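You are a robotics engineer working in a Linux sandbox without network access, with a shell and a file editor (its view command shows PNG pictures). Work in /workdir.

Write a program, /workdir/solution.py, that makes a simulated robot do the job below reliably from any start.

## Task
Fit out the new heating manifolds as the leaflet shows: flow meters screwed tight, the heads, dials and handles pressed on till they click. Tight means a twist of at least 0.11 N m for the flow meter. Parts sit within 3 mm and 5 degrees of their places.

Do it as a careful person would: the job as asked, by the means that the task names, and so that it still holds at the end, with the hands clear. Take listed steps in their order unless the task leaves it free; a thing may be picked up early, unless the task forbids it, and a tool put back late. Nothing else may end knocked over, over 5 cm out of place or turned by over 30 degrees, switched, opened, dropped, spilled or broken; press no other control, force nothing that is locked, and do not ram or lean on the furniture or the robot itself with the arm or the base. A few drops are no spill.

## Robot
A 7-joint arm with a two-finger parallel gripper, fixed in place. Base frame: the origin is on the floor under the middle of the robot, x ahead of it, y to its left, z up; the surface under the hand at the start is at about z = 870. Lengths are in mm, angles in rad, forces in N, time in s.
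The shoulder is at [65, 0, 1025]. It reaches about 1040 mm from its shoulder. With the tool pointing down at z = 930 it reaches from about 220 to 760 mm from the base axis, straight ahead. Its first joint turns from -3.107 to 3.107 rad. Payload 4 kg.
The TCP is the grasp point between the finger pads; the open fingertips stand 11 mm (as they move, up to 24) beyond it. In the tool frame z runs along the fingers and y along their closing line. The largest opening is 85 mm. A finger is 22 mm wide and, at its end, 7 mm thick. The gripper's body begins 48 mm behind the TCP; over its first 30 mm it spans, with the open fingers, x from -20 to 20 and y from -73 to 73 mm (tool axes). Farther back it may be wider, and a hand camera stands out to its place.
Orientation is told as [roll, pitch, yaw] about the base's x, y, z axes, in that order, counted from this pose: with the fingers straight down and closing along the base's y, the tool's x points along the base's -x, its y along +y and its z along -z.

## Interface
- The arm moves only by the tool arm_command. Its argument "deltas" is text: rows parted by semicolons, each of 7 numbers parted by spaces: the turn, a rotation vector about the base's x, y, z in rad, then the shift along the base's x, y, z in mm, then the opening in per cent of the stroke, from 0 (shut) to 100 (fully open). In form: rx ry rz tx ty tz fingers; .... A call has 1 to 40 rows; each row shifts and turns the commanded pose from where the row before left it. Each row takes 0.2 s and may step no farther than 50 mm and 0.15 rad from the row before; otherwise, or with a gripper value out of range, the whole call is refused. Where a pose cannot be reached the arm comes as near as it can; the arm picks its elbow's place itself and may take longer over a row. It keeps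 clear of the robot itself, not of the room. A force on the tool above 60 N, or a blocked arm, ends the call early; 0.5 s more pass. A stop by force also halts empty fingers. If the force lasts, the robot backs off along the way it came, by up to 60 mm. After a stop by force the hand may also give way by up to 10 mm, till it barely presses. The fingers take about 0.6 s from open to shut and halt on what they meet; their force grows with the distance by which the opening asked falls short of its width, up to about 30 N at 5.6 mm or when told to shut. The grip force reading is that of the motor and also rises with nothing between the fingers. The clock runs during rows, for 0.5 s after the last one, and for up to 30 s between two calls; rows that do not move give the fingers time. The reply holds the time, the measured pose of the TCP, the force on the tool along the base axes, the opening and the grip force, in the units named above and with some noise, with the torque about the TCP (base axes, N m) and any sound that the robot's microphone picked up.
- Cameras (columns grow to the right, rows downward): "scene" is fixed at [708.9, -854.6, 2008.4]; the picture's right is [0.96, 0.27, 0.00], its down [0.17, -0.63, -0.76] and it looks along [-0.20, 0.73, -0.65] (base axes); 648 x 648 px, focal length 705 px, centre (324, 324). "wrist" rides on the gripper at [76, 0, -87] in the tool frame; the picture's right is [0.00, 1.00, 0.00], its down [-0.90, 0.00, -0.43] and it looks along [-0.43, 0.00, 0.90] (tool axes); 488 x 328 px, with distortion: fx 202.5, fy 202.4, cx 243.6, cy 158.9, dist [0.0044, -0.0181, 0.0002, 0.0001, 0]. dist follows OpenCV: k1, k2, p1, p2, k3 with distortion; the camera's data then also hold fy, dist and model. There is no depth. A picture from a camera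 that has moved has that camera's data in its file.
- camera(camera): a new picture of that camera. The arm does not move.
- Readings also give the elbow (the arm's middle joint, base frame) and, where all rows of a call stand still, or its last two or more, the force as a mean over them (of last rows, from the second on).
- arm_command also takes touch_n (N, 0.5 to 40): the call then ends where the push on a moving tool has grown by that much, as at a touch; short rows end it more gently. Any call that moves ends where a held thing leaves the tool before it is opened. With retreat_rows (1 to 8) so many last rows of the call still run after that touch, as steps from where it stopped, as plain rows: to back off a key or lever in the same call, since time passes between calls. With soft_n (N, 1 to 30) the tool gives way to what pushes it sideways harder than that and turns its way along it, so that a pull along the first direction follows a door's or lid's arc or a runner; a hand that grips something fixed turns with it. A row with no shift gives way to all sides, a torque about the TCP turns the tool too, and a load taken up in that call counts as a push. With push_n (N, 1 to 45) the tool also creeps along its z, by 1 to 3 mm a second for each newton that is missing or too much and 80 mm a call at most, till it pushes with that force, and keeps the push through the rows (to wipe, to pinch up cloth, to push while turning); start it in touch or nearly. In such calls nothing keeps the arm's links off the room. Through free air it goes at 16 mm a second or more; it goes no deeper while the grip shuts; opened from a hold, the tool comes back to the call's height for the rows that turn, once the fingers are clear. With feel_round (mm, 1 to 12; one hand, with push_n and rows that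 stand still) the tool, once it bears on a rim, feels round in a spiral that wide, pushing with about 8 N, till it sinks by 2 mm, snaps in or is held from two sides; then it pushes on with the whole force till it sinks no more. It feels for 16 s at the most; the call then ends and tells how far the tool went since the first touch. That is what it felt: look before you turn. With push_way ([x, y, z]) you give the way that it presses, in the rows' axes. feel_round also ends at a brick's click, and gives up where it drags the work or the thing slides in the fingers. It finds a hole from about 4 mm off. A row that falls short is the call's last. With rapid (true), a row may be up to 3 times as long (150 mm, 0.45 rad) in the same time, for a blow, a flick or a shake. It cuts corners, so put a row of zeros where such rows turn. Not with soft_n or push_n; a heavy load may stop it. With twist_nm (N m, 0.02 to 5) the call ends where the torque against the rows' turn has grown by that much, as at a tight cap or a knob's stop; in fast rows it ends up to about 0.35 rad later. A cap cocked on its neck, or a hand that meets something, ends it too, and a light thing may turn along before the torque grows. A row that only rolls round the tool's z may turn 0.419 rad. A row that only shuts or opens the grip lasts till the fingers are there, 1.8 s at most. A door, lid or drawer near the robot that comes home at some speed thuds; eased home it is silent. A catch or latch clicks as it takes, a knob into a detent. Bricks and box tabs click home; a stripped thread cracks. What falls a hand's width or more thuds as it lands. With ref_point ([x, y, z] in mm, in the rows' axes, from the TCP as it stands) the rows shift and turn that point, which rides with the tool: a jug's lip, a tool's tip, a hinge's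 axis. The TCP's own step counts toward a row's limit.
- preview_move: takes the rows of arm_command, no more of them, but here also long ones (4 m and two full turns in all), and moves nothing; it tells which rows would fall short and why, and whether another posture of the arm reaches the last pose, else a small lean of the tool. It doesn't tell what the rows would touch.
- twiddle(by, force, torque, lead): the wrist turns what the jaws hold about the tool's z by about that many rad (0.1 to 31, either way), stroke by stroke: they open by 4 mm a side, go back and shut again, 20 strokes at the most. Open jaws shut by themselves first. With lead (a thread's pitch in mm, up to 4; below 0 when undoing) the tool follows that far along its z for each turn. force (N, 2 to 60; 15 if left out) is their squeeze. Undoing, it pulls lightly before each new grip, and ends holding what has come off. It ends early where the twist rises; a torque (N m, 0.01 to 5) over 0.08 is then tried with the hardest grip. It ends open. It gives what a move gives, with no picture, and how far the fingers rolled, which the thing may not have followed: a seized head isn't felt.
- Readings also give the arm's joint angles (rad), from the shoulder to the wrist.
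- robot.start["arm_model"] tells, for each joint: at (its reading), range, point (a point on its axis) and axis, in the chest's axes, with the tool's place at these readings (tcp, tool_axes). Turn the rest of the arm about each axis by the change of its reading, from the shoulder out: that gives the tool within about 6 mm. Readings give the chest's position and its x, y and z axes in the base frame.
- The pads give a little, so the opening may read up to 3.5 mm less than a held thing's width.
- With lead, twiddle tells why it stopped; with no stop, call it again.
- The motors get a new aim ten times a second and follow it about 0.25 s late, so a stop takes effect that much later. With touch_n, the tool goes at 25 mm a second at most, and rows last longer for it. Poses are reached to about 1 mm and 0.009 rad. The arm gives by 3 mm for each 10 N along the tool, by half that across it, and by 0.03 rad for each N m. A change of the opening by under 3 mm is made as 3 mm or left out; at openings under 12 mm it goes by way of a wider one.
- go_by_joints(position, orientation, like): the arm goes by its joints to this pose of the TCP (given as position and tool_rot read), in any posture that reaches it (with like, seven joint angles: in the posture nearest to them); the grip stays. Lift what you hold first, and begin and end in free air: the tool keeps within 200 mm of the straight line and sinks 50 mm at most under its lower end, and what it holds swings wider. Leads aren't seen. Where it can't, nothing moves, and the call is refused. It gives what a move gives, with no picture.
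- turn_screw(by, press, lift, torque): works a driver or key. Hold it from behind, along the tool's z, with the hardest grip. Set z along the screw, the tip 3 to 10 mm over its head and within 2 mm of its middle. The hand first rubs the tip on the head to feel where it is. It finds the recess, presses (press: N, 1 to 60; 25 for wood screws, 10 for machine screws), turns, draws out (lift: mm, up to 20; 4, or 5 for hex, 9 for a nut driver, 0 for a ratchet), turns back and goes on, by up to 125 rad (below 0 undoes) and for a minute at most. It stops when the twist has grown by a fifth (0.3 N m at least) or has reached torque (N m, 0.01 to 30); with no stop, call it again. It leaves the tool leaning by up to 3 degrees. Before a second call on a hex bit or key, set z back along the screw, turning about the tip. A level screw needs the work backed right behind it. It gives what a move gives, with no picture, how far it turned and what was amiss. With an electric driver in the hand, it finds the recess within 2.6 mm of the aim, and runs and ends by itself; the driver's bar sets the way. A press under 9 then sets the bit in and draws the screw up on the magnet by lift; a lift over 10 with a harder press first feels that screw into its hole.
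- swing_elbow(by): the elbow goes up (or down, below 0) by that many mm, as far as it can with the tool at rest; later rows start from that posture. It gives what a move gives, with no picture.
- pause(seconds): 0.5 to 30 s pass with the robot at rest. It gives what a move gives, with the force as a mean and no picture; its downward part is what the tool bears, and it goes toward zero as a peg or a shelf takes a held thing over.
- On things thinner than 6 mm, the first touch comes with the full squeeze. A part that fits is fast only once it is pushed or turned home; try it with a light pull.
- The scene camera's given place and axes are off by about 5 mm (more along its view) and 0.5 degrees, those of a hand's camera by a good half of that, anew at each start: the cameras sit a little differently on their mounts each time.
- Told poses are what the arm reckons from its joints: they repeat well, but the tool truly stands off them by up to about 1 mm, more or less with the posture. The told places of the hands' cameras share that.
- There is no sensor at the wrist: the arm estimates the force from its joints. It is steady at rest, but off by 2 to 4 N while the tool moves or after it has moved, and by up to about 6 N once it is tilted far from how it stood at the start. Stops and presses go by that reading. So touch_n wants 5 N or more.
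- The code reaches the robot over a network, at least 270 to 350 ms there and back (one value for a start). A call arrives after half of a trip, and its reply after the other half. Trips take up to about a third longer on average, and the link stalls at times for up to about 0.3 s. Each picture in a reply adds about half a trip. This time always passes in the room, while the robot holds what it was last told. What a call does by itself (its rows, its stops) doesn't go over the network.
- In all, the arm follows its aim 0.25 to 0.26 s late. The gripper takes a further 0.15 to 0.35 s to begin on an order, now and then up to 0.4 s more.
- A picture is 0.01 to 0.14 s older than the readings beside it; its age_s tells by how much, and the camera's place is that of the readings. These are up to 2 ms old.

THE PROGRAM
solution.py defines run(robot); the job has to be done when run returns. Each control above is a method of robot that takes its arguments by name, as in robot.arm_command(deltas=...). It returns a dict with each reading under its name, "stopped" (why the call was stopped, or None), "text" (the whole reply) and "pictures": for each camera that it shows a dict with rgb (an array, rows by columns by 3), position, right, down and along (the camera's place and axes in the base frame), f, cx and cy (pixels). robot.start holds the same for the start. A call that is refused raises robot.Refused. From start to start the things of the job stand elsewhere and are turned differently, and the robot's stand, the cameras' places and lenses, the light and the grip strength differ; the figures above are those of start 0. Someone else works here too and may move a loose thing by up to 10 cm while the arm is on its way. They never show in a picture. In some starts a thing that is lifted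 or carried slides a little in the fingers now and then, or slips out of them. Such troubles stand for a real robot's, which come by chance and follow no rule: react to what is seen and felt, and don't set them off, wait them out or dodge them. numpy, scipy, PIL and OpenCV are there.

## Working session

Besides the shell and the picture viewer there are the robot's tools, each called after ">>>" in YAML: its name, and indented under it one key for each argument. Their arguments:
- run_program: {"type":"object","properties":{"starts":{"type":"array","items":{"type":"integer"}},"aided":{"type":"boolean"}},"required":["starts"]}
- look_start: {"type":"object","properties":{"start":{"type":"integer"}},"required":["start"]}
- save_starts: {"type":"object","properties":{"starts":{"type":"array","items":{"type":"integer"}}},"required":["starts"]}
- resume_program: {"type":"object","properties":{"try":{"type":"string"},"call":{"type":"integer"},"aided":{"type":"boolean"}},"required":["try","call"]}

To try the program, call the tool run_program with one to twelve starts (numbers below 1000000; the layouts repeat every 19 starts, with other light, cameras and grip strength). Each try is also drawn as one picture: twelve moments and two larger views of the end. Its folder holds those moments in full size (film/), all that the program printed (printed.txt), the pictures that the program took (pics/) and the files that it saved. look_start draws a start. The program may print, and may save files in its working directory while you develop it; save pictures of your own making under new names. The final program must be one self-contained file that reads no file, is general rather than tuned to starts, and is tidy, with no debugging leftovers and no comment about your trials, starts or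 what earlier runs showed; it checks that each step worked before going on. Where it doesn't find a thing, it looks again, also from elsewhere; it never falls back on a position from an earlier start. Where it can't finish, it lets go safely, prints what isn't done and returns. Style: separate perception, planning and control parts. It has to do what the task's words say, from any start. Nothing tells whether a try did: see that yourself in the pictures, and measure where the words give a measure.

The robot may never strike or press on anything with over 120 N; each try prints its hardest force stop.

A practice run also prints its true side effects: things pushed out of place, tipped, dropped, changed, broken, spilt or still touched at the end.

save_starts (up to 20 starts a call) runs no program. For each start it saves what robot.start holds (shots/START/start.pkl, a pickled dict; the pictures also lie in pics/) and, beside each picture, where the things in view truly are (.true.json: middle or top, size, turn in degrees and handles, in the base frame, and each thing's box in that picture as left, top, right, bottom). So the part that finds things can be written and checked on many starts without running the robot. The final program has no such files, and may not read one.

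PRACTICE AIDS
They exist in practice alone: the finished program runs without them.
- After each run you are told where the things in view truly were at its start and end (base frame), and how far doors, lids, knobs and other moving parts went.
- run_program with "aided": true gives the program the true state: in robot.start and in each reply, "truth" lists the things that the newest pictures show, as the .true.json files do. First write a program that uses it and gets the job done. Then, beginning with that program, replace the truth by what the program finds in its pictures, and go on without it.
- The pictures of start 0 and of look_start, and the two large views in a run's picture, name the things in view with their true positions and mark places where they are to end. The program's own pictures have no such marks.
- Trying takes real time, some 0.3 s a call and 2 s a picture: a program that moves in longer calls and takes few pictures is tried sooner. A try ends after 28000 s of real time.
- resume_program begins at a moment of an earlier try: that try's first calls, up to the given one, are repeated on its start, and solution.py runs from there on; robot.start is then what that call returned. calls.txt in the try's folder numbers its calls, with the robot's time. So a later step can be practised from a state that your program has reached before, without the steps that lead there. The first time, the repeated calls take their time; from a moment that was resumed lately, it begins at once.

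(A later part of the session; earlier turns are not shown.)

```bash
cd /workdir/dev; cat src/h_grasp.py
```

```text
# =============================================================================
# Planning: grips, and where to take a part with each
# =============================================================================

@dataclass(frozen=True, eq=False)
class Grip:
    """The tool's pose in a part's frame."""
    tool: np.ndarray
    width: float
    cost: float = 0.0
    fitting: bool = False

    @property
    def slant(self):
        """The angle between the fingers and the way in which the part goes on."""
        return angle_between(self.tool[:3, 2], -Z)

    def cargo(self, kind):
        """Points on the hand and on what it holds, in the tool frame."""
        return np.vstack([hand_points(int(self.width), True)[0], apply(inverse(self.tool), kind.hull)])


def pads_at(spot, approach, across, width, depth, aside=0.0):
    """The tool's pose with a spot between the pads, `depth` behind the fingertips."""
    axes = frame(approach, np.cross(across, approach))
    return pose(spot, axes) @ pose((-aside, 0, depth - fingertip(width)))


def waist_grips(kind, waist, across):
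    first = waist is kind.waists[0]
    line = np.outer(np.arange(waist.low + 0.5, waist.high), Z)
    face = (line + np.outer((-0.4, 0, 0.4), np.cross(across, Z) * waist.flat)[:, None]).reshape(-1, 3)
    if first:
        yield Grip(pads_at(Z * kind.tips, -Z, across, waist.width, 0), waist.width, 0, True)
    middles = line.mean(0) + np.outer((0,) if len(line) < 25 else (-9, 0, 9), Z)
    depths = (2.5, 4, 5.5, 8) if waist.flat else (3, 6.5, 10.5, 16)
    for middle, slant, depth, aside in itertools.product(
            middles, np.radians(np.arange(0, 181, 15)), depths, (-7, -4, 0, 4, 7)):
        approach = rotation_by(np.abs(across) * slant) @ -Z
        tool = pads_at(middle, approach, across, waist.width, depth, aside)
        x, _, z = apply(inverse(tool), face).T
        z = fingertip(waist.width) - z
        inset = np.minimum.reduce([PAD_WIDTH / 2 - np.abs(x), z, PAD_LENGTH - z])
        held = np.sum(ramp(inset, 0, 2) if waist.flat else ramp(inset, 1, 5)) / 3
        if held > 4:
            lever = norm(face[inset > 0].mean(0) - kind.pivot)
            fitting = first and slant <= kind.slant and kind is not METER
            yield Grip(tool, waist.width, waist.cost + 12 / held + lever / 40, fitting)


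def end_grips(kind, across):
    swings = (0,) if kind.round else np.radians(np.arange(-60, 61, 15))
    for swing, depth, aside in itertools.product(swings, (0.5, 3, 5.5, 10), (-6, 0, 6)):
        tool = pads_at(Z * kind.length / 2, rotation_by(Z * swing) @ -Y, across, kind.length, depth, aside)
        yield Grip(tool, round(kind.length), 1.0 + 10 / (depth + 3) + abs(aside) / 8)


def askew_on_ends(side, slope, skew, depth, aside):
    """Poses of the tool on the ends of a meter, each with the risk that the meter squirts out."""
    ends = np.outer((0, METER.length), Z)
    tools = (pose(ends.mean(0)) @ turn(X, slope) @ turn(Y, skew) @ pads_at(0 * Z, -Y, side * Z, METER.length, 0)
             @ pose(np.outer(aside, X) + np.outer(depth, Z)))
    x, _, z = np.moveaxis(apply(inverse(tools), ends), -1, 0)
    insets = np.stack([PAD_WIDTH / 2 - np.abs(x), fingertip(METER.length) - z + 2])
    return tools, 1.0 + 3 * np.exp(-insets / 3).sum((0, 2)) + 10 * (skew ** 2 + slope ** 2 / 2)


def least(cost, spread, rounds=12, count=120):
    """The state near zero that costs least, found by drawing ever closer round the best so far."""
    random, states = np.random.default_rng(0), np.zeros((1, len(spread)))
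    for step in range(rounds):
        noise = random.normal(size=(count, len(spread))) * spread * 0.75 ** step
        states = np.vstack([states, states[np.arange(count) % len(states)] + noise])
        states = states[np.argsort(cost(states))[:10]]
    return states[0]


@lru_cache(maxsize=None)
def grips_for(kind):
    """Ways to hold a part, apart from turning it about its own axis."""
    def fits(grip):
        points, berths = hand_points(int(grip.width + 2))
        return np.all(clearance(kind.solids, apply(grip.tool, points), 8.0) > berths)

    grips = []
    for side in (1, -1):
        grips += end_grips(kind, side * Z)
        for waist in kind.waists:
            grips += waist_grips(kind, waist, side * np.array(waist.across, float))
    return [grip for grip in grips if fits(grip)]


@dataclass(eq=False)
class Landing:
    """Where a held part is to go. `manner` is 'fit', 'hole' or 'flat'."""
    pose: np.ndarray
    manner: str
    cost: float
    path: np.ndarray = None
    posture: np.ndarray = None


@dataclass(eq=False)
class Pick:
    """How a part is taken. The path runs from free air, by way of a pose close by, to the grip."""
    grip: Grip
    opening: int
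    path: np.ndarray
    way_out: np.ndarray
    posture: np.ndarray
    landing: Landing
    cost: float


@dataclass(eq=False)
class Shove:
    """How a part is pushed along with the shut fingertips. The path ends behind it."""
    path: np.ndarray
    posture: np.ndarray
    shift: np.ndarray
    cost: float


def gap_cost(gap):
    """The risk of passing this close to something."""
    return np.where(gap > 0.3, 6 * np.exp(-gap / 2.2), np.inf)


class Planner:
    """Chooses how to take a part, and where to put it so that it comes nearer to being fitted."""

    TRANSFER = 3.0      # the cost of one more pick
    LYING = 9.5         # the cost of the picks that follow once a part is left on its side
    STANDOFF = 45.0
    LIMB = 62.0         # how near to anything the middle line of the arm may come
    RUN_UP = 4.0        # how far behind a part the fingertips come down to push it
    RELEASE = 9         # how much wider than a part the fingers open to let it go

    def __init__(self, kinematics, site, router):
        self.kinematics, self.site, self.router = kinematics, site, router

    @staticmethod
    def gaps(solids, tools, opening, coarse=False):
        points, berths = hand_points(int(min(opening, STROKE)), coarse)
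        return (clearance(solids, apply(tools, points), 16.0) - berths).min(-1)

    def hazards(self, part):
        """What the hand must keep clear of. Floors are left a little low: fingertips may skim them."""
        return [solid.moved(pose(-3.5 * Z)) if solid.half[0] > 60 and solid.half[2] < 40 else solid
                for solid in self.site.obstacles([part])]

    def wrist_clear(self, tools):
        wrists = apply(tools, -Z * self.kinematics.hand)
        return clearance(self.site.furniture(), wrists, 80.0) > self.LIMB

    def tip_heights(self, tools, widths):
        """How far the lowest corner of the fingertips stands over the floor under it."""
        corners = np.array([(x, y, 0) for x in (-11, 11) for y in (-1, 1)], float)
        widths = np.broadcast_to(widths, len(tools))[:, None, None]
        corners = corners * (X + Y * (widths / 2 + 5)) + Z * fingertip(widths)
        corners = corners @ np.swapaxes(tools[:, :3, :3], 1, 2) + tools[:, None, :3, 3]
        return (corners[..., 2] - self.site.floor(corners)).min(-1)

    def exposure(self, points):
        """The risk of handling a part this near to the bench's edge."""
        return np.maximum(180 - apply(inverse(self.site.bench), points)[..., 0], 0) / 50

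    def free_spots(self, part):
        """A few bare places, far from the bench's edge and all else and easy to reach, with their costs."""
        spots = self.site.bare
        room = clearance(self.site.obstacles([part])[1:], spots + Z * 15, 110.0)
        radius = norm((spots - self.kinematics.shoulder)[:, :2])
        cost = (110 - room) / 40 + np.abs(radius - 520) / 150 + norm(spots - part.middle) / 600
        cost += self.exposure(spots)
        chosen = []
        for i in np.argsort(cost):
            if room[i] > 48 and all(norm(spots[i] - spots[j]) > 70 for j in chosen):
                chosen.append(i)
        return spots[chosen[:6]], cost[chosen[:6]]

    def rests(self, part, seat, attitude):
        """Poses in which the part could be left, as (poses, manners, costs).

        A part that is held awkwardly may at a pinch be put down in its present attitude.
        Leaving it as it has lain before gains nothing.
        """
        kind, spins = part.kind, turn(Z, circle(24))
        options = [] if seat is None else [((seat.pose @ spins)[::1 if kind.round else 12], 'fit', 0.0)]
        others = self.site.part_solids([part])
        for stand, play in self.site.holes(kind):
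            crowding = 60 - clearance(others, apply(stand, kind.pivot))
            if crowding < 29:
                cost = crowding / 15 + 0.5 * (play < 2) + 0.4 * self.exposure(stand[:3, 3])
                options.append((stand @ spins, 'hole', self.TRANSFER + cost))
        for spot, cost in zip(*self.free_spots(part)):
            shaky = 0 if not kind.shoulder else 45 / kind.shank
            options.append((self.site.rest(kind, spot, circle(24), 0), 'flat',
                            self.TRANSFER + 0.4 * cost + shaky))
            lying = self.site.rest(kind, spot, circle(12), np.radians(kind.lying))
            options.append((np.concatenate([lying, lying @ turn(Z, np.pi)]), 'flat',
                            self.LYING + 0.4 * cost))
            level = pose(rotation=attitude[:3, :3]) @ pose(-kind.pivot)
            lift = Z * -apply(level, kind.hull)[:, 2].min()
            options.append((pose(spot + lift) @ spins @ level, 'flat', self.LYING + 4.5 + 0.4 * cost))
        poses = np.concatenate([poses for poses, _, _ in options])
        manners = np.concatenate([[manner] * len(poses) for poses, manner, _ in options])
        costs = np.concatenate([[cost] * len(poses) for poses, _, cost in options])
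        onward = self.next_strain(kind, poses)
        for old in part.history + [part.pose]:
            onward += 3 * ((norm(apply(poses - old, kind.pivot)) < 40) & (poses[:, :3, 2] @ old[:3, 2] > 0.9))
        return poses, manners, costs + np.where(manners == 'fit', 0, onward)

    def next_strain(self, kind, poses):
        """How awkward it will be to take the part on from each of these rests."""
        slants = np.where(poses[:, 2, 2] > 0.9, 0, np.pi / 4)
        tools = [poses @ turn(Z, spin) @ turn(X, slants) @ pads_at(kind.pivot, -Z, side, 30, 8)
                 for spin in (0, np.pi) for side in (X, -X)]
        tools = np.array(tools)
        ease = self.kinematics.ease(tools)
        ease[tools[..., 2, 2] > -0.4] = np.inf
        ease += gap_cost(self.gaps(self.site.furniture()[1:], tools, 50, True))
        return np.minimum(ease.min(0), 20)

    def landing(self, part, grip, rests, limit=np.inf):
        """The best place to take a part to in this grip, or None."""
        poses, manners, costs = rests
        tools = poses @ grip.tool
        lean = angle_between(tools[:, :3, 2], -Z)
        costs = costs + 2.5 * np.maximum(lean - 0.7, 0) + 0.3 * lean + 0.4 * (tools[:, 2, 0] < -0.3)
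        usable = (costs < limit) & (lean < 1.45) & (np.abs(tools[:, 2, 1]) < 0.2) & self.wrist_clear(tools)
        usable &= ((manners != 'fit') | grip.fitting) & (self.tip_heights(tools, grip.width) > 1.2)
        if not usable.any():
            return None
        poses, manners, tools, costs = poses[usable], manners[usable], tools[usable], costs[usable]
        costs = costs + self.kinematics.ease(tools)
        solids, best = self.hazards(part), None
        order = np.argsort(costs)[:np.sum(costs < limit)]
        for batch in np.array_split(order, len(order) // 16 + 1):
            batch = batch[costs[batch] < limit]
            batch = batch[self.gaps(solids, tools[batch], grip.width + self.RELEASE, True) > 0]
            gaps = self.gaps(solids, tools[batch], grip.width + self.RELEASE)
            for cost, i in sorted(zip(costs[batch] + gap_cost(gaps), batch)):
                if cost < limit:
                    near = shifted(tools[i], Z * (self.STANDOFF - 10))
                    path = np.array([self.router.aloft(near, grip.cargo(part.kind)), near, tools[i]])
                    joints = self.run_in(path, solids, grip.width + self.RELEASE)
                    if joints is not None:
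                        best, limit = Landing(poses[i], manners[i], cost, path, joints), cost
        return best

    def run_in(self, path, solids, opening):
        """The posture in which to begin a path, or None if the path can't be run."""
        steps = np.concatenate([np.linspace(path[0], path[1], 4), np.linspace(path[1], path[2], 3)[1:]])
        joints = self.kinematics.follow(steps)
        if joints is None or self.gaps(solids, steps[:-1], opening, True).min() < 0.3:
            return None
        if clearance(solids + [MAST], self.kinematics.limbs(joints), 80.0).min() < self.LIMB:
            return None
        if clearance(self.kinematics.body, apply(steps, hand_points(85, True)[0])).min() < 15:
            return None
        return joints[0]

    def way_in(self, part, tool, opening, solids):
        """The direction from which the open hand comes best, and the gap on that way."""
        ways = np.array([-tool[:3, 2], Z])
        tools = shifted(tool, ways[:, None] * np.array([7, 15, 25, 36, self.STANDOFF])[:, None])
        gaps = self.gaps(solids, tools, opening).min(1)
        gaps[self.gaps(part.solids, tools, opening).min(1) < 1] = 0
        choice = np.argmax(np.minimum(gaps, 6) + (0.5, 0))
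        return ways[choice], gaps[choice]

    def way_out(self, part, tool, width, solids):
        """The direction in which the held part comes free best, and how deep it rubs on that way."""
        if self.site.standing(part):
            return Z, 0.0
        ways = np.vstack([Z, unit(Z + heading(circle(8)) * 0.5), unit(Z + heading(circle(8)) * 1.3)])
        moves = ways[:, None] * np.array([4, 9, 15, 23, 33, self.STANDOFF])[:, None]
        rubs = np.maximum(self.rubs(part, moves, solids).max(1),
                          1 - self.gaps(solids, shifted(tool, moves), width, True).min(1))
        choice = np.argmin(rubs + 2.5 * (1 - ways[:, 2]))
        return ways[choice], rubs[choice]

    @staticmethod
    def rubs(part, moves, solids):
        """How deep a part would rub on these solids after each of these moves."""
        skin = apply(part.pose, part.kind.skin)
        touching = np.minimum(clearance(solids, skin, 5.0), 1.5)
        return np.maximum(touching - clearance(solids, skin + moves[..., None, :], 5.0), 0).max(-1)

    def snug_grip(self, part, solids, side):
        """A grip on the ends of a lying meter, fitted to the room round it: (tool, grip)."""
        level = pose(part.pose[:3, 3], frame(part.pose[:3, 2], np.cross(Z, part.pose[:3, 2])))

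        def grips_at(states):
            tools, risks = askew_on_ends(side, *(states[:, 1:] + (-0.07, 0, 6, 0)).T)
            return level @ turn(Z, states[:, 0]) @ tools, tools, risks

        def cost(states):
            tools, _, risks = grips_at(states)
            gaps = np.min([self.gaps(solids, tools @ pose(-back * Z), METER.length + play)
                           for back, play in ((0, 0), (0, 9), (12, 9))], 0)
            faults = np.maximum(1.5 - self.tip_heights(tools, METER.length), 0)
            faults += 20 * np.maximum(np.abs(tools[:, 2, 1]) - 0.18, 0)
            return risks + 9 * np.exp(-gaps / 2.2) + 5 * faults + np.minimum(self.kinematics.ease(tools), 20)

        (tool,), (held,), (risk,) = grips_at(least(cost, (0.2, 0.08, 0.15, 4, 4))[None])
        return tool, Grip(held, METER.length, risk)

    def candidates(self, part, solids):
        """Grips, poses of the tool, and for each pose the number of its grip."""
        grips = grips_for(part.kind)
        spins = part.pose @ turn(Z, circle(36 if part.kind.round else 2))
        tools = (spins[:, None] @ np.array([grip.tool for grip in grips])).reshape(-1, 4, 4)
        numbers = np.tile(np.arange(len(grips)), len(spins))
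        if part.kind is METER and 1 < part.tilt < 2 and clearance(solids, part.middle + 25 * Z) < 30:
            for side in (1, -1):
                tool, grip = self.snug_grip(part, solids, side)
                grips, tools, numbers = grips + [grip], np.vstack([tools, [tool]]), np.r_[numbers, len(grips)]
        return grips, tools, numbers

    def pick(self, part, seat):
        """The best way to take a part on toward its seat (or, with none, out of the way), or None."""
        rests, solids = self.rests(part, seat, part.pose), self.hazards(part)
        grips, tools, numbers = self.candidates(part, solids)
        lean = angle_between(tools[:, :3, 2], -Z)
        usable = (lean < 1.2) & (np.abs(tools[:, 2, 1]) < 0.5) & self.wrist_clear(tools)
        widths = np.array([grip.width for grip in grips])[numbers]
        usable[usable] = self.tip_heights(tools[usable], widths[usable]) > 1.2
        tools, numbers, lean = tools[usable], numbers[usable], lean[usable]
        costs = np.array([grip.cost for grip in grips])[numbers] + self.kinematics.ease(tools)
        costs += 2.5 * np.maximum(lean - 0.7, 0) + 0.3 * lean + 2 * np.abs(tools[:, 2, 1])
        costs += 0.4 * (tools[:, 2, 0] < -0.3)
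        for tool in part.tried:
            costs += 2 * (norm(turn_between(tool, tools)) < 0.3) * (norm((tools - tool)[:, :3, 3]) < 15)
        bounds = costs + np.array([self.least_onward(grip) for grip in grips])[numbers]

        best, limit, landings = None, 32.0, {}
        order = np.argsort(bounds)[:np.sum(bounds < limit)]
        for batch in np.array_split(order, len(order) // 60 + 1):
            options = self.clear_grips(batch[bounds[batch] < limit], tools, numbers, grips, solids)
            for risk, i, opening in sorted(options, key=lambda option: option[0] + bounds[option[1]]):
                if bounds[i] + risk >= limit - 0.1:
                    break
                grip = grips[numbers[i]]
                if grip not in landings:
                    landings[grip] = self.landing(part, grip, rests, limit - grip.cost)
                if landings[grip] is None or costs[i] + risk + landings[grip].cost >= limit - 0.1:
                    continue
                way_in, gap = self.way_in(part, tools[i], opening, solids)
                way_out, rub = self.way_out(part, tools[i], grip.width, solids)
                cost = costs[i] + risk + landings[grip].cost + 0.5 * gap_cost(gap) + 0.4 * rub + 0.15 * rub ** 2
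                if cost < limit:
                    near = shifted(tools[i], way_in * self.STANDOFF)
                    path = np.array([self.router.aloft(near, hand_points(opening, True)[0]), near, tools[i]])
                    joints = self.run_in(path, solids, opening)
                    if joints is not None:
                        best = Pick(grip, opening, path, way_out, joints, landings[grip], cost)
                        limit = cost
        return best

    def least_onward(self, grip):
        """A lower bound on the cost of what follows a pick in this grip."""
        if grip.fitting:
            return 0.3 * grip.slant
        standing = self.TRANSFER + 2.5 * max(grip.slant - 0.7, 0) + 0.3 * grip.slant
        return standing if grip.slant < 1.45 else self.LYING

    def clear_grips(self, batch, tools, numbers, grips, solids):
        """Those of a batch of tool poses that touch nothing, as (risk, index, opening)."""
        options = []
        widths = np.array([grips[number].width for number in numbers[batch]])
        for width in set(widths):
            group = batch[widths == width]
            group = group[self.gaps(solids, tools[group], width, True) > 0]
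            shut = self.gaps(solids, tools[group], width)
            group, shut = group[shut > 0.3], shut[shut > 0.3]
            for play, risk in ((16, 0.0), (9, 0.5), (5, 1.8)):
                opening = int(min(width + play, STROKE))
                risks = risk + gap_cost(np.minimum(shut, self.gaps(solids, tools[group], opening)))
                options += [(r, i, opening) for r, i in zip(risks, group) if np.isfinite(r)]
                better = risks > risk + 0.6
                group, shut = group[better], shut[better]
        return options

    def shove(self, part, limit):
        """The best way to push a part to where a pick costs less than the limit, or None."""
        site, solids, start = self.site, self.hazards(part), part.pose
        moves = heading(yaw_of(site.manifold) + circle(24))[:, None] * np.arange(20, 81, 10)[:, None]
        ends = part.middle + moves
        rubs = np.maximum.accumulate(self.rubs(part, moves, solids), 1)
        now, then = (apply(inverse(site.bench), points)[..., 0] for points in (part.middle, ends))
        safe = (then > min(now - 3, 100)) & (site.floor(ends) == site.floor(part.middle))
        safe &= rubs < (5 if np.isinf(limit) else 1.5)
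        costs = rubs + norm(moves) / 25 - clearance(solids[1:], ends + Z * 15, 70.0) / 8
        shoves, tried = [], []
        for shift in moves[safe][np.argsort(costs[safe])]:
            if len(shoves) < 5 and len(tried) < 20 and all(norm(shift - other) > 19 for other in tried):
                tried.append(shift)
                shoves += filter(None, [self.fingertips_behind(part, shift, solids)])
        best = None
        for shove in shoves:
            part.pose = shifted(start, shove.shift)
            pick = self.pick(part, None)
            part.pose = start
            cost = (pick.cost if pick else 40) + norm(shove.shift) / 25 + shove.cost / 3
            if cost < limit:
                best, limit = shove, cost
        return best

    def fingertips_behind(self, part, shift, solids):
        """How the shut fingertips can be set behind a part and moved by this shift, or None."""
        way, floor = unit(shift), self.site.floor(part.middle)
        leans = np.vstack([-Z] + [unit(heading(yaw_of(self.site.bench) + circle(4)) * slope - Z)
                                  for slope in (0.3, 0.7)])
        tools = (pose(part.middle, frame(leans, way))[:, None] @ turn(Z, circle(4))).reshape(-1, 4, 4)
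        tools = tools @ pose(-Z * fingertip(0))
        points, berths = hand_points(0)
        tips = points[(berths == 0) & (points[:, 2] > 0)][::3]
        tools = shifted(tools, Z * (floor - apply(tools, tips)[..., 2].min(1))[:, None])
        heights = np.arange(2.5, apply(part.pose, part.kind.hull)[:, 2].max() - floor - 4, 4)
        tools = shifted(tools[np.isfinite(self.kinematics.ease(tools)), None], np.outer(heights, Z))
        tools = shifted(tools.reshape(-1, 1, 4, 4), np.outer(np.arange(0, -66, -3), way))
        gaps = clearance(part.solids, apply(tools, tips), 5.0).min(-1)
        first = np.argmax(gaps > self.RUN_UP - 1, 1)
        tools, bites = tools[np.arange(len(first)), first], -gaps.min(1)
        tools, bites = tools[bites > 2], bites[bites > 2]
        sweeps = shifted(tools[:, None], np.linspace(0 * way, shift + self.RUN_UP * way, 5))
        costs = self.kinematics.ease(tools) + 3 * angle_between(tools[:, :3, 2], -Z) + 8 / bites
        costs += (apply(tools, tips)[..., 2].min(1) - floor) / 8
        costs += gap_cost(self.gaps(solids, sweeps, 0, True).min(1))
        for i in np.argsort(costs)[:min(np.isfinite(costs).sum(), 8)]:
            near = shifted(tools[i], -tools[i, :3, 2] * self.STANDOFF)
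            path = np.array([self.router.aloft(near, hand_points(0, True)[0]), near, tools[i]])
            if self.gaps(solids, sweeps[i], 0).min() > 1.5:
                joints = self.run_in(path, solids + part.solids, 0)
                if joints is not None:
                    return Shove(path, joints, shift, costs[i])
        return None

    def adjusted(self, part, pick, change):
        """The last two poses of a pick's path once the part is known better, or (None, None)."""
        tool = change @ pick.path[2]
        tool = shifted(tool, Z * max(1.2 - self.tip_heights(tool[None], pick.grip.width)[0], 0))
        if self.gaps(self.hazards(part), tool, pick.opening) < -0.7:
            return None, None
        return shifted(tool, (pick.path[1] - pick.path[2])[:3, 3]), tool

    def still_lands(self, part, grip, before, landing):
        """Whether a landing planned for one grip will do for another."""
        tool = landing.pose @ grip.tool
        return grip is before or (
            norm(turn_between(before.tool, grip.tool)) < 0.2
            and self.gaps(self.hazards(part), tool, grip.width + self.RELEASE) > 0
            and self.tip_heights(tool[None], grip.width)[0] > 0.5
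            and np.isfinite(self.kinematics.ease(tool)))

    def way_off(self, part, tool, opening):
        """The shift that draws the open fingers clear of a part."""
        way = self.way_in(part, tool, int(opening), self.hazards(part))[0]
        return way * self.STANDOFF
```

```bash
cd /workdir/dev; cat src/b_models.py; cat src/d_site.py | sed -n 130,304p
```

```text
# =============================================================================
# Models
# =============================================================================

# --- The manifolds. Their frame lies on the bench midway between the dial
# --- pockets; x points from the flow bar to the return bar, y to the ball valves.

BAR = 42.0
FLOW_PORTS = [np.array([-BAR, -58.0 - 50 * i, 76.0]) for i in range(4)]
RETURN_PORTS = [np.array([BAR, -83.0 - 50 * i, 74.0]) for i in range(4)]
POCKETS = {'red': np.array([-BAR, 0.0, 76.0]), 'blue': np.array([BAR, 0.0, 76.0])}
SPINDLES = {'red': np.array([-BAR, 65.0, 76.0]), 'blue': np.array([BAR, 65.0, 76.0])}
PLATE = box((-87.5, 78.5), (-307, 107), (0, 12), 'dark')
BRACKETS = [box((-72, 72), span, (12, 22), 'steel') for span in ((-42, -17), (-270, -245))]


def manifold_solids():
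    solids = [PLATE, *BRACKETS]
    for x in (-BAR, BAR):
        solids += [box((x - 16, x + 16), (-271, 26), (22, 54), 'steel'),
                   rod((x, -285, 38), (x, -271, 38), 31, 'brass'),
                   rod((x, 26, 38), (x, 41, 38), 35, 'brass'),
                   rod((x, 41, 38), (x, 89, 38), 28, 'brass'),
                   rod((x, 89, 38), (x, 103, 38), 35, 'brass'),
                   post(18, 54, 76, 'brass', (x, 0)),
                   post(20, 50, 66, 'brass', (x, 65)),
                   box((x - 3, x + 3), (60, 70), (66, 76), 'steel')]
    for x, y, top in FLOW_PORTS + RETURN_PORTS:
        solids += [post(28, 54, top, 'brass', (x, y)),
                   rod((x - 41, y, 38), (x - 25, y, 38), 21, 'brass'),
                   rod((x - 25, y, 38), (x - 16, y, 38), 26, 'brass')]
    return solids + [post(34, 54, 62, 'steel', port[:2]) for port in RETURN_PORTS]


MANIFOLD = manifold_solids()

# --- The drilled block. Its frame lies on the bench under the first row of holes.

BLOCK = box((-84, 84), (-22, 160), (0, 26), 'wood')
HOLES = ([(np.array([x, y, 26.0]), 16.6) for y in (0, 60) for x in (-69, -23, 23, 69)]
         + [(np.array([x, 130, 26.0]), 8.6) for x in (-45, 45)])

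# --- The bench. Its frame lies on the front edge, with x across the top.

BENCH_LEVEL = 870.0
BENCH_TOP = box((0, 900), (-2000, 2000), (-60, 0), 'wood')
BENCH_DEPTH = 376.0     # as far as the knobs of the drawers at its back
DRAWERS = box((BENCH_DEPTH + 33, 900), (-2000, 2000), (0, 900), 'any')


def knobs(span, rows=((15, 43), (97, 260))):
    """What the drawers' knobs may take up along this span of the bench."""
    return [box((BENCH_DEPTH, BENCH_DEPTH + 35), span, heights, 'any') for heights in rows]


# --- The parts. A part's z runs up from the end that goes on the manifold.


@dataclass(frozen=True, eq=False)
class Waist:
    """A stretch of a part that the pads can take between them."""
    width: float
    low: float
    high: float
    across: tuple = (1, 0, 0)
    flat: float = 0.0       # the breadth of its faces; none where it is round
    cost: float = 0.0


@dataclass(frozen=True, eq=False)
class Kind:
    name: str
    solids: list
    signs: tuple            # the colours by which it is spotted
    middle: float           # the height of the middle of what shows most
    tilts: tuple            # the angles, in degrees, at which it can rest, the usual one first
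    waists: tuple           # the first one is taken for fitting
    tips: float             # the height of the fingertips in that grip
    slant: float = 0.0      # how far that grip may slant
    shoulder: float = 0.0   # the length of the shank, if it has one
    proud: float = 0.0      # how far over its seat it rests before it is made fast
    rim: float = 14.0       # how far over its seat it is held up if it misses the way in

    @cached_property
    def pivot(self):
        return Z * self.middle

    @cached_property
    def length(self):
        return self.hull[:, 2].max()

    @cached_property
    def lying(self):
        """The tilt at which it lies on its side."""
        return next(tilt for tilt in self.tilts if 60 < tilt < 120)

    @cached_property
    def shank(self):
        """The diameter of the shank; infinite if it has none."""
        return 2 * self.solids[0].half[0] if self.shoulder else np.inf

    @cached_property
    def round(self):
        return self.solids[0].round

    @cached_property
    def hull(self):
        return np.vstack([solid.outline()[::2 if solid.round else 1] for solid in self.solids])

    @cached_property
    def skin(self):
        return np.vstack([solid.skin(5.0) for solid in self.solids])

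    @cached_property
    def patches(self):
        """Middles, normals times areas, and colour numbers of patches of the painted surface."""
        tiles = []
        for solid in self.solids:
            points, normals = solid.patches(6.0)
            bare = clearance(self.solids, points + 0.05 * unit(normals)) > 0
            if solid.colour in PAINTS:
                tiles.append((points[bare], normals[bare], [PAINTS.index(solid.colour)] * bare.sum()))
        points, normals, paints = map(np.concatenate, zip(*tiles))
        return points, normals, paints.astype(int)


PAINTS = ('red', 'blue', 'white', 'brass')

INSERT = Kind('valve insert',
              [post(15.5, 0, 14.5, 'brass').rounded(1.2, 0), post(22, 14.5, 30.7, 'brass').rounded(1, 1.6),
               post(4, 30.7, 36, 'steel')],
              signs=('brass',), middle=20, tilts=(0, 79), waists=(Waist(22, 15, 30),),
              tips=17.5, slant=0.55, shoulder=14.5)
HEAD = Kind('valve head',
            [post(40.2, 0, 6.2, 'white').rounded(1.8, 0), post(40.2, 6.2, 10.7, 'blue'),
             post(40.2, 10.7, 50.2, 'white').rounded(0, 5.5), post(15.7, 50.2, 53, 'blue'),
             post(30, -0.1, 1, 'dark')],
            signs=('white',), middle=25, tilts=(90, 0, 180, 170), waists=(Waist(40, 1, 47),), tips=20,
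            proud=4.5, rim=20)
METER = Kind('flow meter',
             [post(15, 0, 13, 'brass').rounded(2, 0), post(27, 13, 31.6, 'red').rounded(0.5, 2.7),
              post(17.3, 31.6, 66, 'white').rounded(0, 3.1)],
             signs=('red',), middle=24, tilts=(98.5, 0, 180),
             waists=(Waist(27, 13, 31), Waist(17, 33, 63, cost=0.8)),
             tips=22, shoulder=13, proud=4.4, rim=10.5)
DIALS = {colour: Kind(f'{colour} dial',
                      [post(7.3, 0, 16.2, 'brass'), post(40, 16.2, 32, colour).rounded(0.5, 2.6),
                       post(34.8, 32, 32.3, 'white')],
                      signs=(colour, 'white'), middle=24, tilts=(0, 46, 90, 180),
                      waists=(Waist(40, 16, 32), Waist(7.5, 0, 15, cost=2.0)),
                      tips=19, shoulder=16, proud=4.8, rim=13)
         for colour in ('blue', 'red')}
HANDLES = {colour: Kind(f'{colour} handle',
                        [box((-11, 11), (-8, 8), (0, 16), colour).rounded(1.8, 1.8),
                         box((-27, 27), (-3.2, 3.2), (11.8, 28), colour).rounded(3.2, 3.2)],
                        signs=(colour,), middle=16, tilts=(90, 0, 180),
                        waists=(Waist(16, 0, 16, (0, 1, 0), flat=20), Waist(54, 12, 28, flat=6),
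                                Waist(22, 0, 11, flat=14)),
                        tips=4, proud=5, rim=10)
           for colour in ('blue', 'red')}
STOCK = {INSERT: 4, HEAD: 4, METER: 4, **dict.fromkeys([*DIALS.values(), *HANDLES.values()], 1)}


@dataclass(eq=False)
class Part:
    kind: Kind
    pose: np.ndarray
    merit: float = 0.0
    fitted: bool = False
    setbacks: int = 0
    tried: list = field(default_factory=list)       # poses of the tool in which it has been gone for
    history: list = field(default_factory=list)     # poses from which it has been taken

    @property
    def solids(self):
        return moved(self.kind.solids, self.pose)

    @property
    def middle(self):
        return apply(self.pose, self.kind.pivot)

    @property
    def tilt(self):
        return angle_between(self.pose[:3, 2], Z)

    @property
    def doubtful(self):
        """Whether it may be no more than a stain or a shadow."""
        return self.merit < 0.62 and not self.history

    def near(self, other):
        return (self.kind is other.kind and norm(self.middle - other.middle) < 5
                and angle_between(self.pose[:3, 2], other.pose[:3, 2]) < 0.3)


@dataclass(eq=False)
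class Seat:
    """A place on the manifolds. `base` is the seat that has to be filled before it."""
    kind: Kind
    pose: np.ndarray
    base: 'Seat' = None
    part: Part = None
    visited: bool = False

    @property
    def vacant(self):
        return self.part is None and (self.base is None or self.base.part is not None)

    @property
    def perch(self):
        return shifted(self.pose, Z * self.kind.proud)


def seats_on(manifold):
    """All seats, in the order of the leaflet."""
    inserts = [Seat(INSERT, manifold @ pose(port - Z * INSERT.shoulder)) for port in RETURN_PORTS]
    heads = [Seat(HEAD, manifold @ pose(port - Z * 6), base) for port, base in zip(RETURN_PORTS, inserts)]
    meters = [Seat(METER, manifold @ pose(port - Z * 12)) for port in FLOW_PORTS]
    dials = [Seat(kind, manifold @ pose(POCKETS[colour] - Z * kind.shoulder))
             for colour, kind in DIALS.items()]
    handles = [Seat(kind, manifold @ pose(SPINDLES[colour] - Z * 10) @ turn(Z, np.pi / 2))
               for colour, kind in HANDLES.items()]
    return inserts + heads + meters + dials + handles


# --- The mast on the robot's stand, in the base frame.

MAST = post(90, 740, 1600, at=(-65, 170))
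MAST_HEAD = np.array([-30.0, 185, 1500])

# --- The hand, in the tool frame.

STROKE = 85.0
PAD_WIDTH, PAD_LENGTH = 22.0, 37.5
CAMERA_MOUNT = pose((76, 0, -87), frame((-0.43, 0, 0.903), Y))


def fingertip(opening):
    """How far the fingertips stand beyond the TCP at this opening."""
    return np.sqrt(57.5 ** 2 - (opening / 2 - 5.7) ** 2) - 33.0


def link(a, b, width, depth):
    """A bar of the finger linkage between two joints given as (y, z)."""
    a, b = np.array([0, *a], float), np.array([0, *b], float)
    half = np.array([depth, width, norm(b - a) + 0.7 * width]) / 2
    return Solid(pose((a + b) / 2, frame(b - a, X)), half)


def finger_solids(opening):
    """Pads first, then what carries them."""
    face, tip = opening / 2, fingertip(opening)
    knuckle = (62.0, -70 - 0.22 * opening)
    pad = [box((-11, 11), (face, face + 7.5), (tip - PAD_LENGTH, tip)),
           box((-7.5, 7.5), (face + 7.5, face + 13), (tip - PAD_LENGTH, tip - 6))]
    linkage = [box((-14, 14), (face + 1, face + 15), (tip - 51, tip - PAD_LENGTH)),
               link((face + 8, tip - 46), (face + 25.7, tip - 52), 13, 28),
               link((face + 25.7, tip - 51), knuckle, 14, 28),
               link((13, -77.5), (face + 7.5, tip - 45), 12, 39)]
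    other = turn(Z, np.pi)
    return pad + moved(pad, other), linkage + moved(linkage, other)


HAND_BODY = [box((-16, 16), (-19, 19), (-70, -50)),
             box((-20, 20), (-62, 62), (-100, -66)),
             post(77, -250, -103),
             box((-57, -33), (-18, 18), (-123, -85)),
             Solid(CAMERA_MOUNT @ pose((0, 0, -12)), np.array([16.0, 14, 13])),
             link((0, 0), (0, 38), 12, 10).moved(pose((34, 0, -124), frame((0.91, 0, 0.42), Y))),
             box((30, 79), (-52, 52), (-177, -146))]
WRIST = post(96, -350, -260).outline()


def hand_solids(opening):
    pads, linkage = finger_solids(opening)
    return pads + linkage + HAND_BODY


@lru_cache(maxsize=None)
def hand_points(opening, coarse=False):
    """Points on the hand at an opening in whole mm, and the berth that each should be given."""
    spacings = (14, 30, 35) if coarse else (4, 7.5, 16)
    groups = [np.vstack([solid.skin(spacing) for solid in solids])
              for solids, spacing in zip((*finger_solids(opening), HAND_BODY), spacings)]
    return np.vstack(groups), np.repeat((0.0, 1.0, 6.0), [len(group) for group in groups])
        x = least_squares(residuals, x, loss='cauchy', f_scale=spread).x
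    moves, correction = unpack(x)
    for view in views:
        view.correct(correction)
    owners = np.concatenate([[k] * len(centres) for _, k, centres, _, _ in sightings])
    return moves, correction, np.bincount(owners[norm(misses(x)) < 0.7], minlength=len(places))


def find_bench(views, manifold):
    """The bench's frame, from its front edge, which runs roughly along the manifolds."""
    edge = [(side * x, y, side) for x in (3, 8) for side in (-1, 1) for y in range(-600, 601, 20)]
    yaws = yaw_of(manifold) + np.linspace(-0.06, 0.06, 25)
    middle = apply(manifold, PLATE.pose[:3, 3])
    bench = search_layers(views, [('wood', 0, edge)], middle - 140 * manifold[:3, 0], 50, yaws, 2)[0][1]
    return bench @ pose(apply(inverse(bench), middle) * Y)


def find_knobs(views, bench):
    """Solids for the knobs, which are rosier than the bench, and for the stretches not seen."""
    cell = 2.0
    x, y = np.meshgrid(BENCH_DEPTH + np.array([3, 6, 9]), np.arange(-800, 801, cell))
    rosy, count = mosaic(views, 'rosy', apply(bench, np.dstack([x, y, 0 * x + 29])))
    rosy = ndimage.gaussian_filter1d(rosy.mean(1), 3 / cell)
    taken = (rosy - ndimage.median_filter(rosy, int(120 / cell)) > 0.025) | (count.min(1) < 0.9)
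    labels = ndimage.label(ndimage.maximum_filter1d(taken, int(10 / cell)))[0]
    return [solid for span, in ndimage.find_objects(labels) for solid in knobs(y[span, 0][[0, -1]])]


def bench_grid(bench, cell):
    """Points all over the stretch of the bench that the arm can reach."""
    x, y = np.meshgrid(np.arange(0, BENCH_DEPTH + 20, cell), np.arange(-740, 741, cell))
    return apply(bench, np.dstack([x, y, 0 * x]))


def find_clutter(views, site):
    """Posts that stand for foreign things. A dark patch too wide for a tool is taken for a mat."""
    cell = 4.0
    grid = bench_grid(site.bench, cell)
    dark = np.uint8(mosaic(views, 'dark', grid)[0] > 0.42)
    for operation, size in ((cv2.MORPH_CLOSE, 13), (cv2.MORPH_OPEN, 9)):
        dark = cv2.morphologyEx(dark, operation, cv2.getStructuringElement(cv2.MORPH_ELLIPSE, (size, size)))
    labels, count = ndimage.label(dark)
    posts = []
    for patch in (grid[labels == label] for label in range(1, count + 1)):
        middle = patch.mean(0)
        if 2200 < len(patch) * cell ** 2 < 12000 and clearance(site.fixtures(), middle, 200.0) > 150:
            width = 2 * norm(patch - middle).max()
            posts.append(post(width, BENCH_LEVEL, BENCH_LEVEL + 75, 'any', middle[:2]))
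    return posts


def find_bare(views, site):
    """Spots on the bench with nothing but wood, or loose parts, round them."""
    cell = 10.0
    grid = bench_grid(site.bench, cell)
    bare = (mosaic(views, 'wood', grid)[0] > 0.5) | (clearance(site.part_solids(), grid) < 30)
    bare = ndimage.uniform_filter(bare.astype(float), 11, mode='constant') > 0.85
    return grid[::2, 7::2][bare[::2, 7::2]]


class Site:
    """Where everything on the bench is, as far as it is known."""

    def __init__(self):
        self.manifold = self.bench = self.block = None
        self.knobs, self.clutter = knobs((-2000, 2000)), []
        self.parts, self.astray, self.seats = [], [], []
        self.bare = np.zeros((0, 3))

    def place(self, manifold):
        """Notes where the manifolds are; until it is measured, the bench is guessed from that."""
        self.manifold, self.seats = manifold, seats_on(manifold)
        self.bench = manifold @ pose(PLATE.pose[:3, 3] * Y - 130 * X)

    @property
    def loose(self):
        return [part for part in self.parts if not part.fitted]

    def wanted(self):
        """The kinds of which some are still to be fitted."""
        return [kind for kind, count in STOCK.items()
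                if sum(part.fitted and part.kind is kind for part in self.parts) < count]

    def missing(self):
        """The kinds of which some are not accounted for."""
        return [kind for kind, count in STOCK.items()
                if sum(part.kind is kind and not part.doubtful for part in self.parts) < count]

    def fill(self, seat, part):
        self.parts = [other for other in self.parts
                      if other is part or other.fitted or norm((other.pose - seat.pose)[:3, 3]) > 12]
        seat.part, part.pose, part.fitted = part, seat.pose, True

    def vacate(self, seat):
        seat.part.fitted = False
        seat.part = None

    def furniture(self):
        return moved([BENCH_TOP, DRAWERS] + self.knobs + knobs((-2000, 2000), [(260, 900)]), self.bench)

    def fixtures(self):
        block = [] if self.block is None else [BLOCK.moved(self.block)]
        return moved(MANIFOLD, self.manifold) + block + self.clutter

    def part_solids(self, without=()):
        return [solid for part in self.parts if part not in without for solid in part.solids]

    def obstacles(self, without=()):
        return self.furniture() + self.fixtures() + self.part_solids(without)

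    def scenery(self, without=()):
        """What a camera sees; the rows of knobs are mostly gaps, so they hide nothing."""
        return moved([BENCH_TOP, DRAWERS], self.bench) + self.fixtures() + self.part_solids(without)

    def skyline(self):
        """Few and plain solids that cover everything."""
        top = max([80.0] + [apply(part.pose, part.kind.hull)[:, 2].max() - BENCH_LEVEL
                            for part in self.parts if part.fitted])
        return (moved([BENCH_TOP, box((BENCH_DEPTH, 900), (-2000, 2000), (0, 900)),
                       box((-20, 900), (-2000, 2000), (0, 80))], self.bench)
                + [box((-66, 66), (-262, 96), (0, top)).moved(self.manifold)])

    def floor(self, points):
        """The height of the bench, or of the slab that lies on it, under each point."""
        level = np.full(points.shape[:-1], BENCH_LEVEL)
        for slab in moved([PLATE, *BRACKETS], self.manifold) + [BLOCK.moved(self.block)]:
            local = np.abs(slab.local(points))
            over = (local[..., 0] < slab.half[0]) & (local[..., 1] < slab.half[1])
            level = np.where(over, slab.pose[2, 3] + slab.half[2], level)
        return level

    def rest(self, kind, spots, yaws, tilt):
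        """Poses in which a part rests at this tilt with its middle over these spots."""
        leaning = turn(X, tilt) @ pose(-kind.pivot)
        height = self.floor(spots) - apply(leaning, kind.hull)[:, 2].min()
        return pose(spots * (1, 1, 0) + Z * height[..., None]) @ turn(Z, yaws) @ leaning

    def holes(self, kind):
        """Poses in which a part stands in a hole of the block, each with the play it has there."""
        return [(self.block @ pose(hole - Z * kind.shoulder), bore - kind.shank)
                for hole, bore in HOLES if bore > kind.shank]

    def perches(self, kind):
        """Poses in which a part may have been left loose on a seat."""
        return [seat.perch for seat in self.seats if seat.kind is kind and seat.vacant and seat.visited]

    def stands(self, kind):
        """Poses in which a part stands in a hole, or loosely on a seat."""
        return [stand for stand, _ in self.holes(kind)] + self.perches(kind)

    def standing(self, part):
        return part.tilt < 0.25 and any(norm((part.pose - T)[:3, 3]) < 7 for T in self.stands(part.kind))


class Relief:
    """A map of how high things stand on the bench, each of them widened a little."""

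    CELL = 3.0
    LOWEST = 26.0       # allows for what may lie about unseen

    def __init__(self, site):
        self.frame = inverse(site.bench @ pose((-150, -900, 0)))
        tops = np.full((600, 200), self.LOWEST, np.float32)
        for solid in sorted(site.fixtures() + site.part_solids(), key=lambda solid: solid.bounds[1, 2]):
            outline = apply(self.frame, solid.outline())
            corners = cv2.convexHull(np.int32(outline[:, :2] / self.CELL + 0.5))
            cv2.fillConvexPoly(tops, corners, max(outline[:, 2].max(), self.LOWEST))
        self.tops = cv2.dilate(tops, cv2.getStructuringElement(cv2.MORPH_ELLIPSE, (9, 9)))

    def headroom(self, tools, points):
        """How far each pose of the tool keeps these points, which ride with it, above everything."""
        x, y, z = np.moveaxis(apply(self.frame @ tools, points), -1, 0)
        rows, columns = (np.clip(np.int32(along / self.CELL + 0.5), 0, size - 1)
                         for along, size in zip((y, x), self.tops.shape))
        return (z - self.tops[rows, columns]).min(-1)
```

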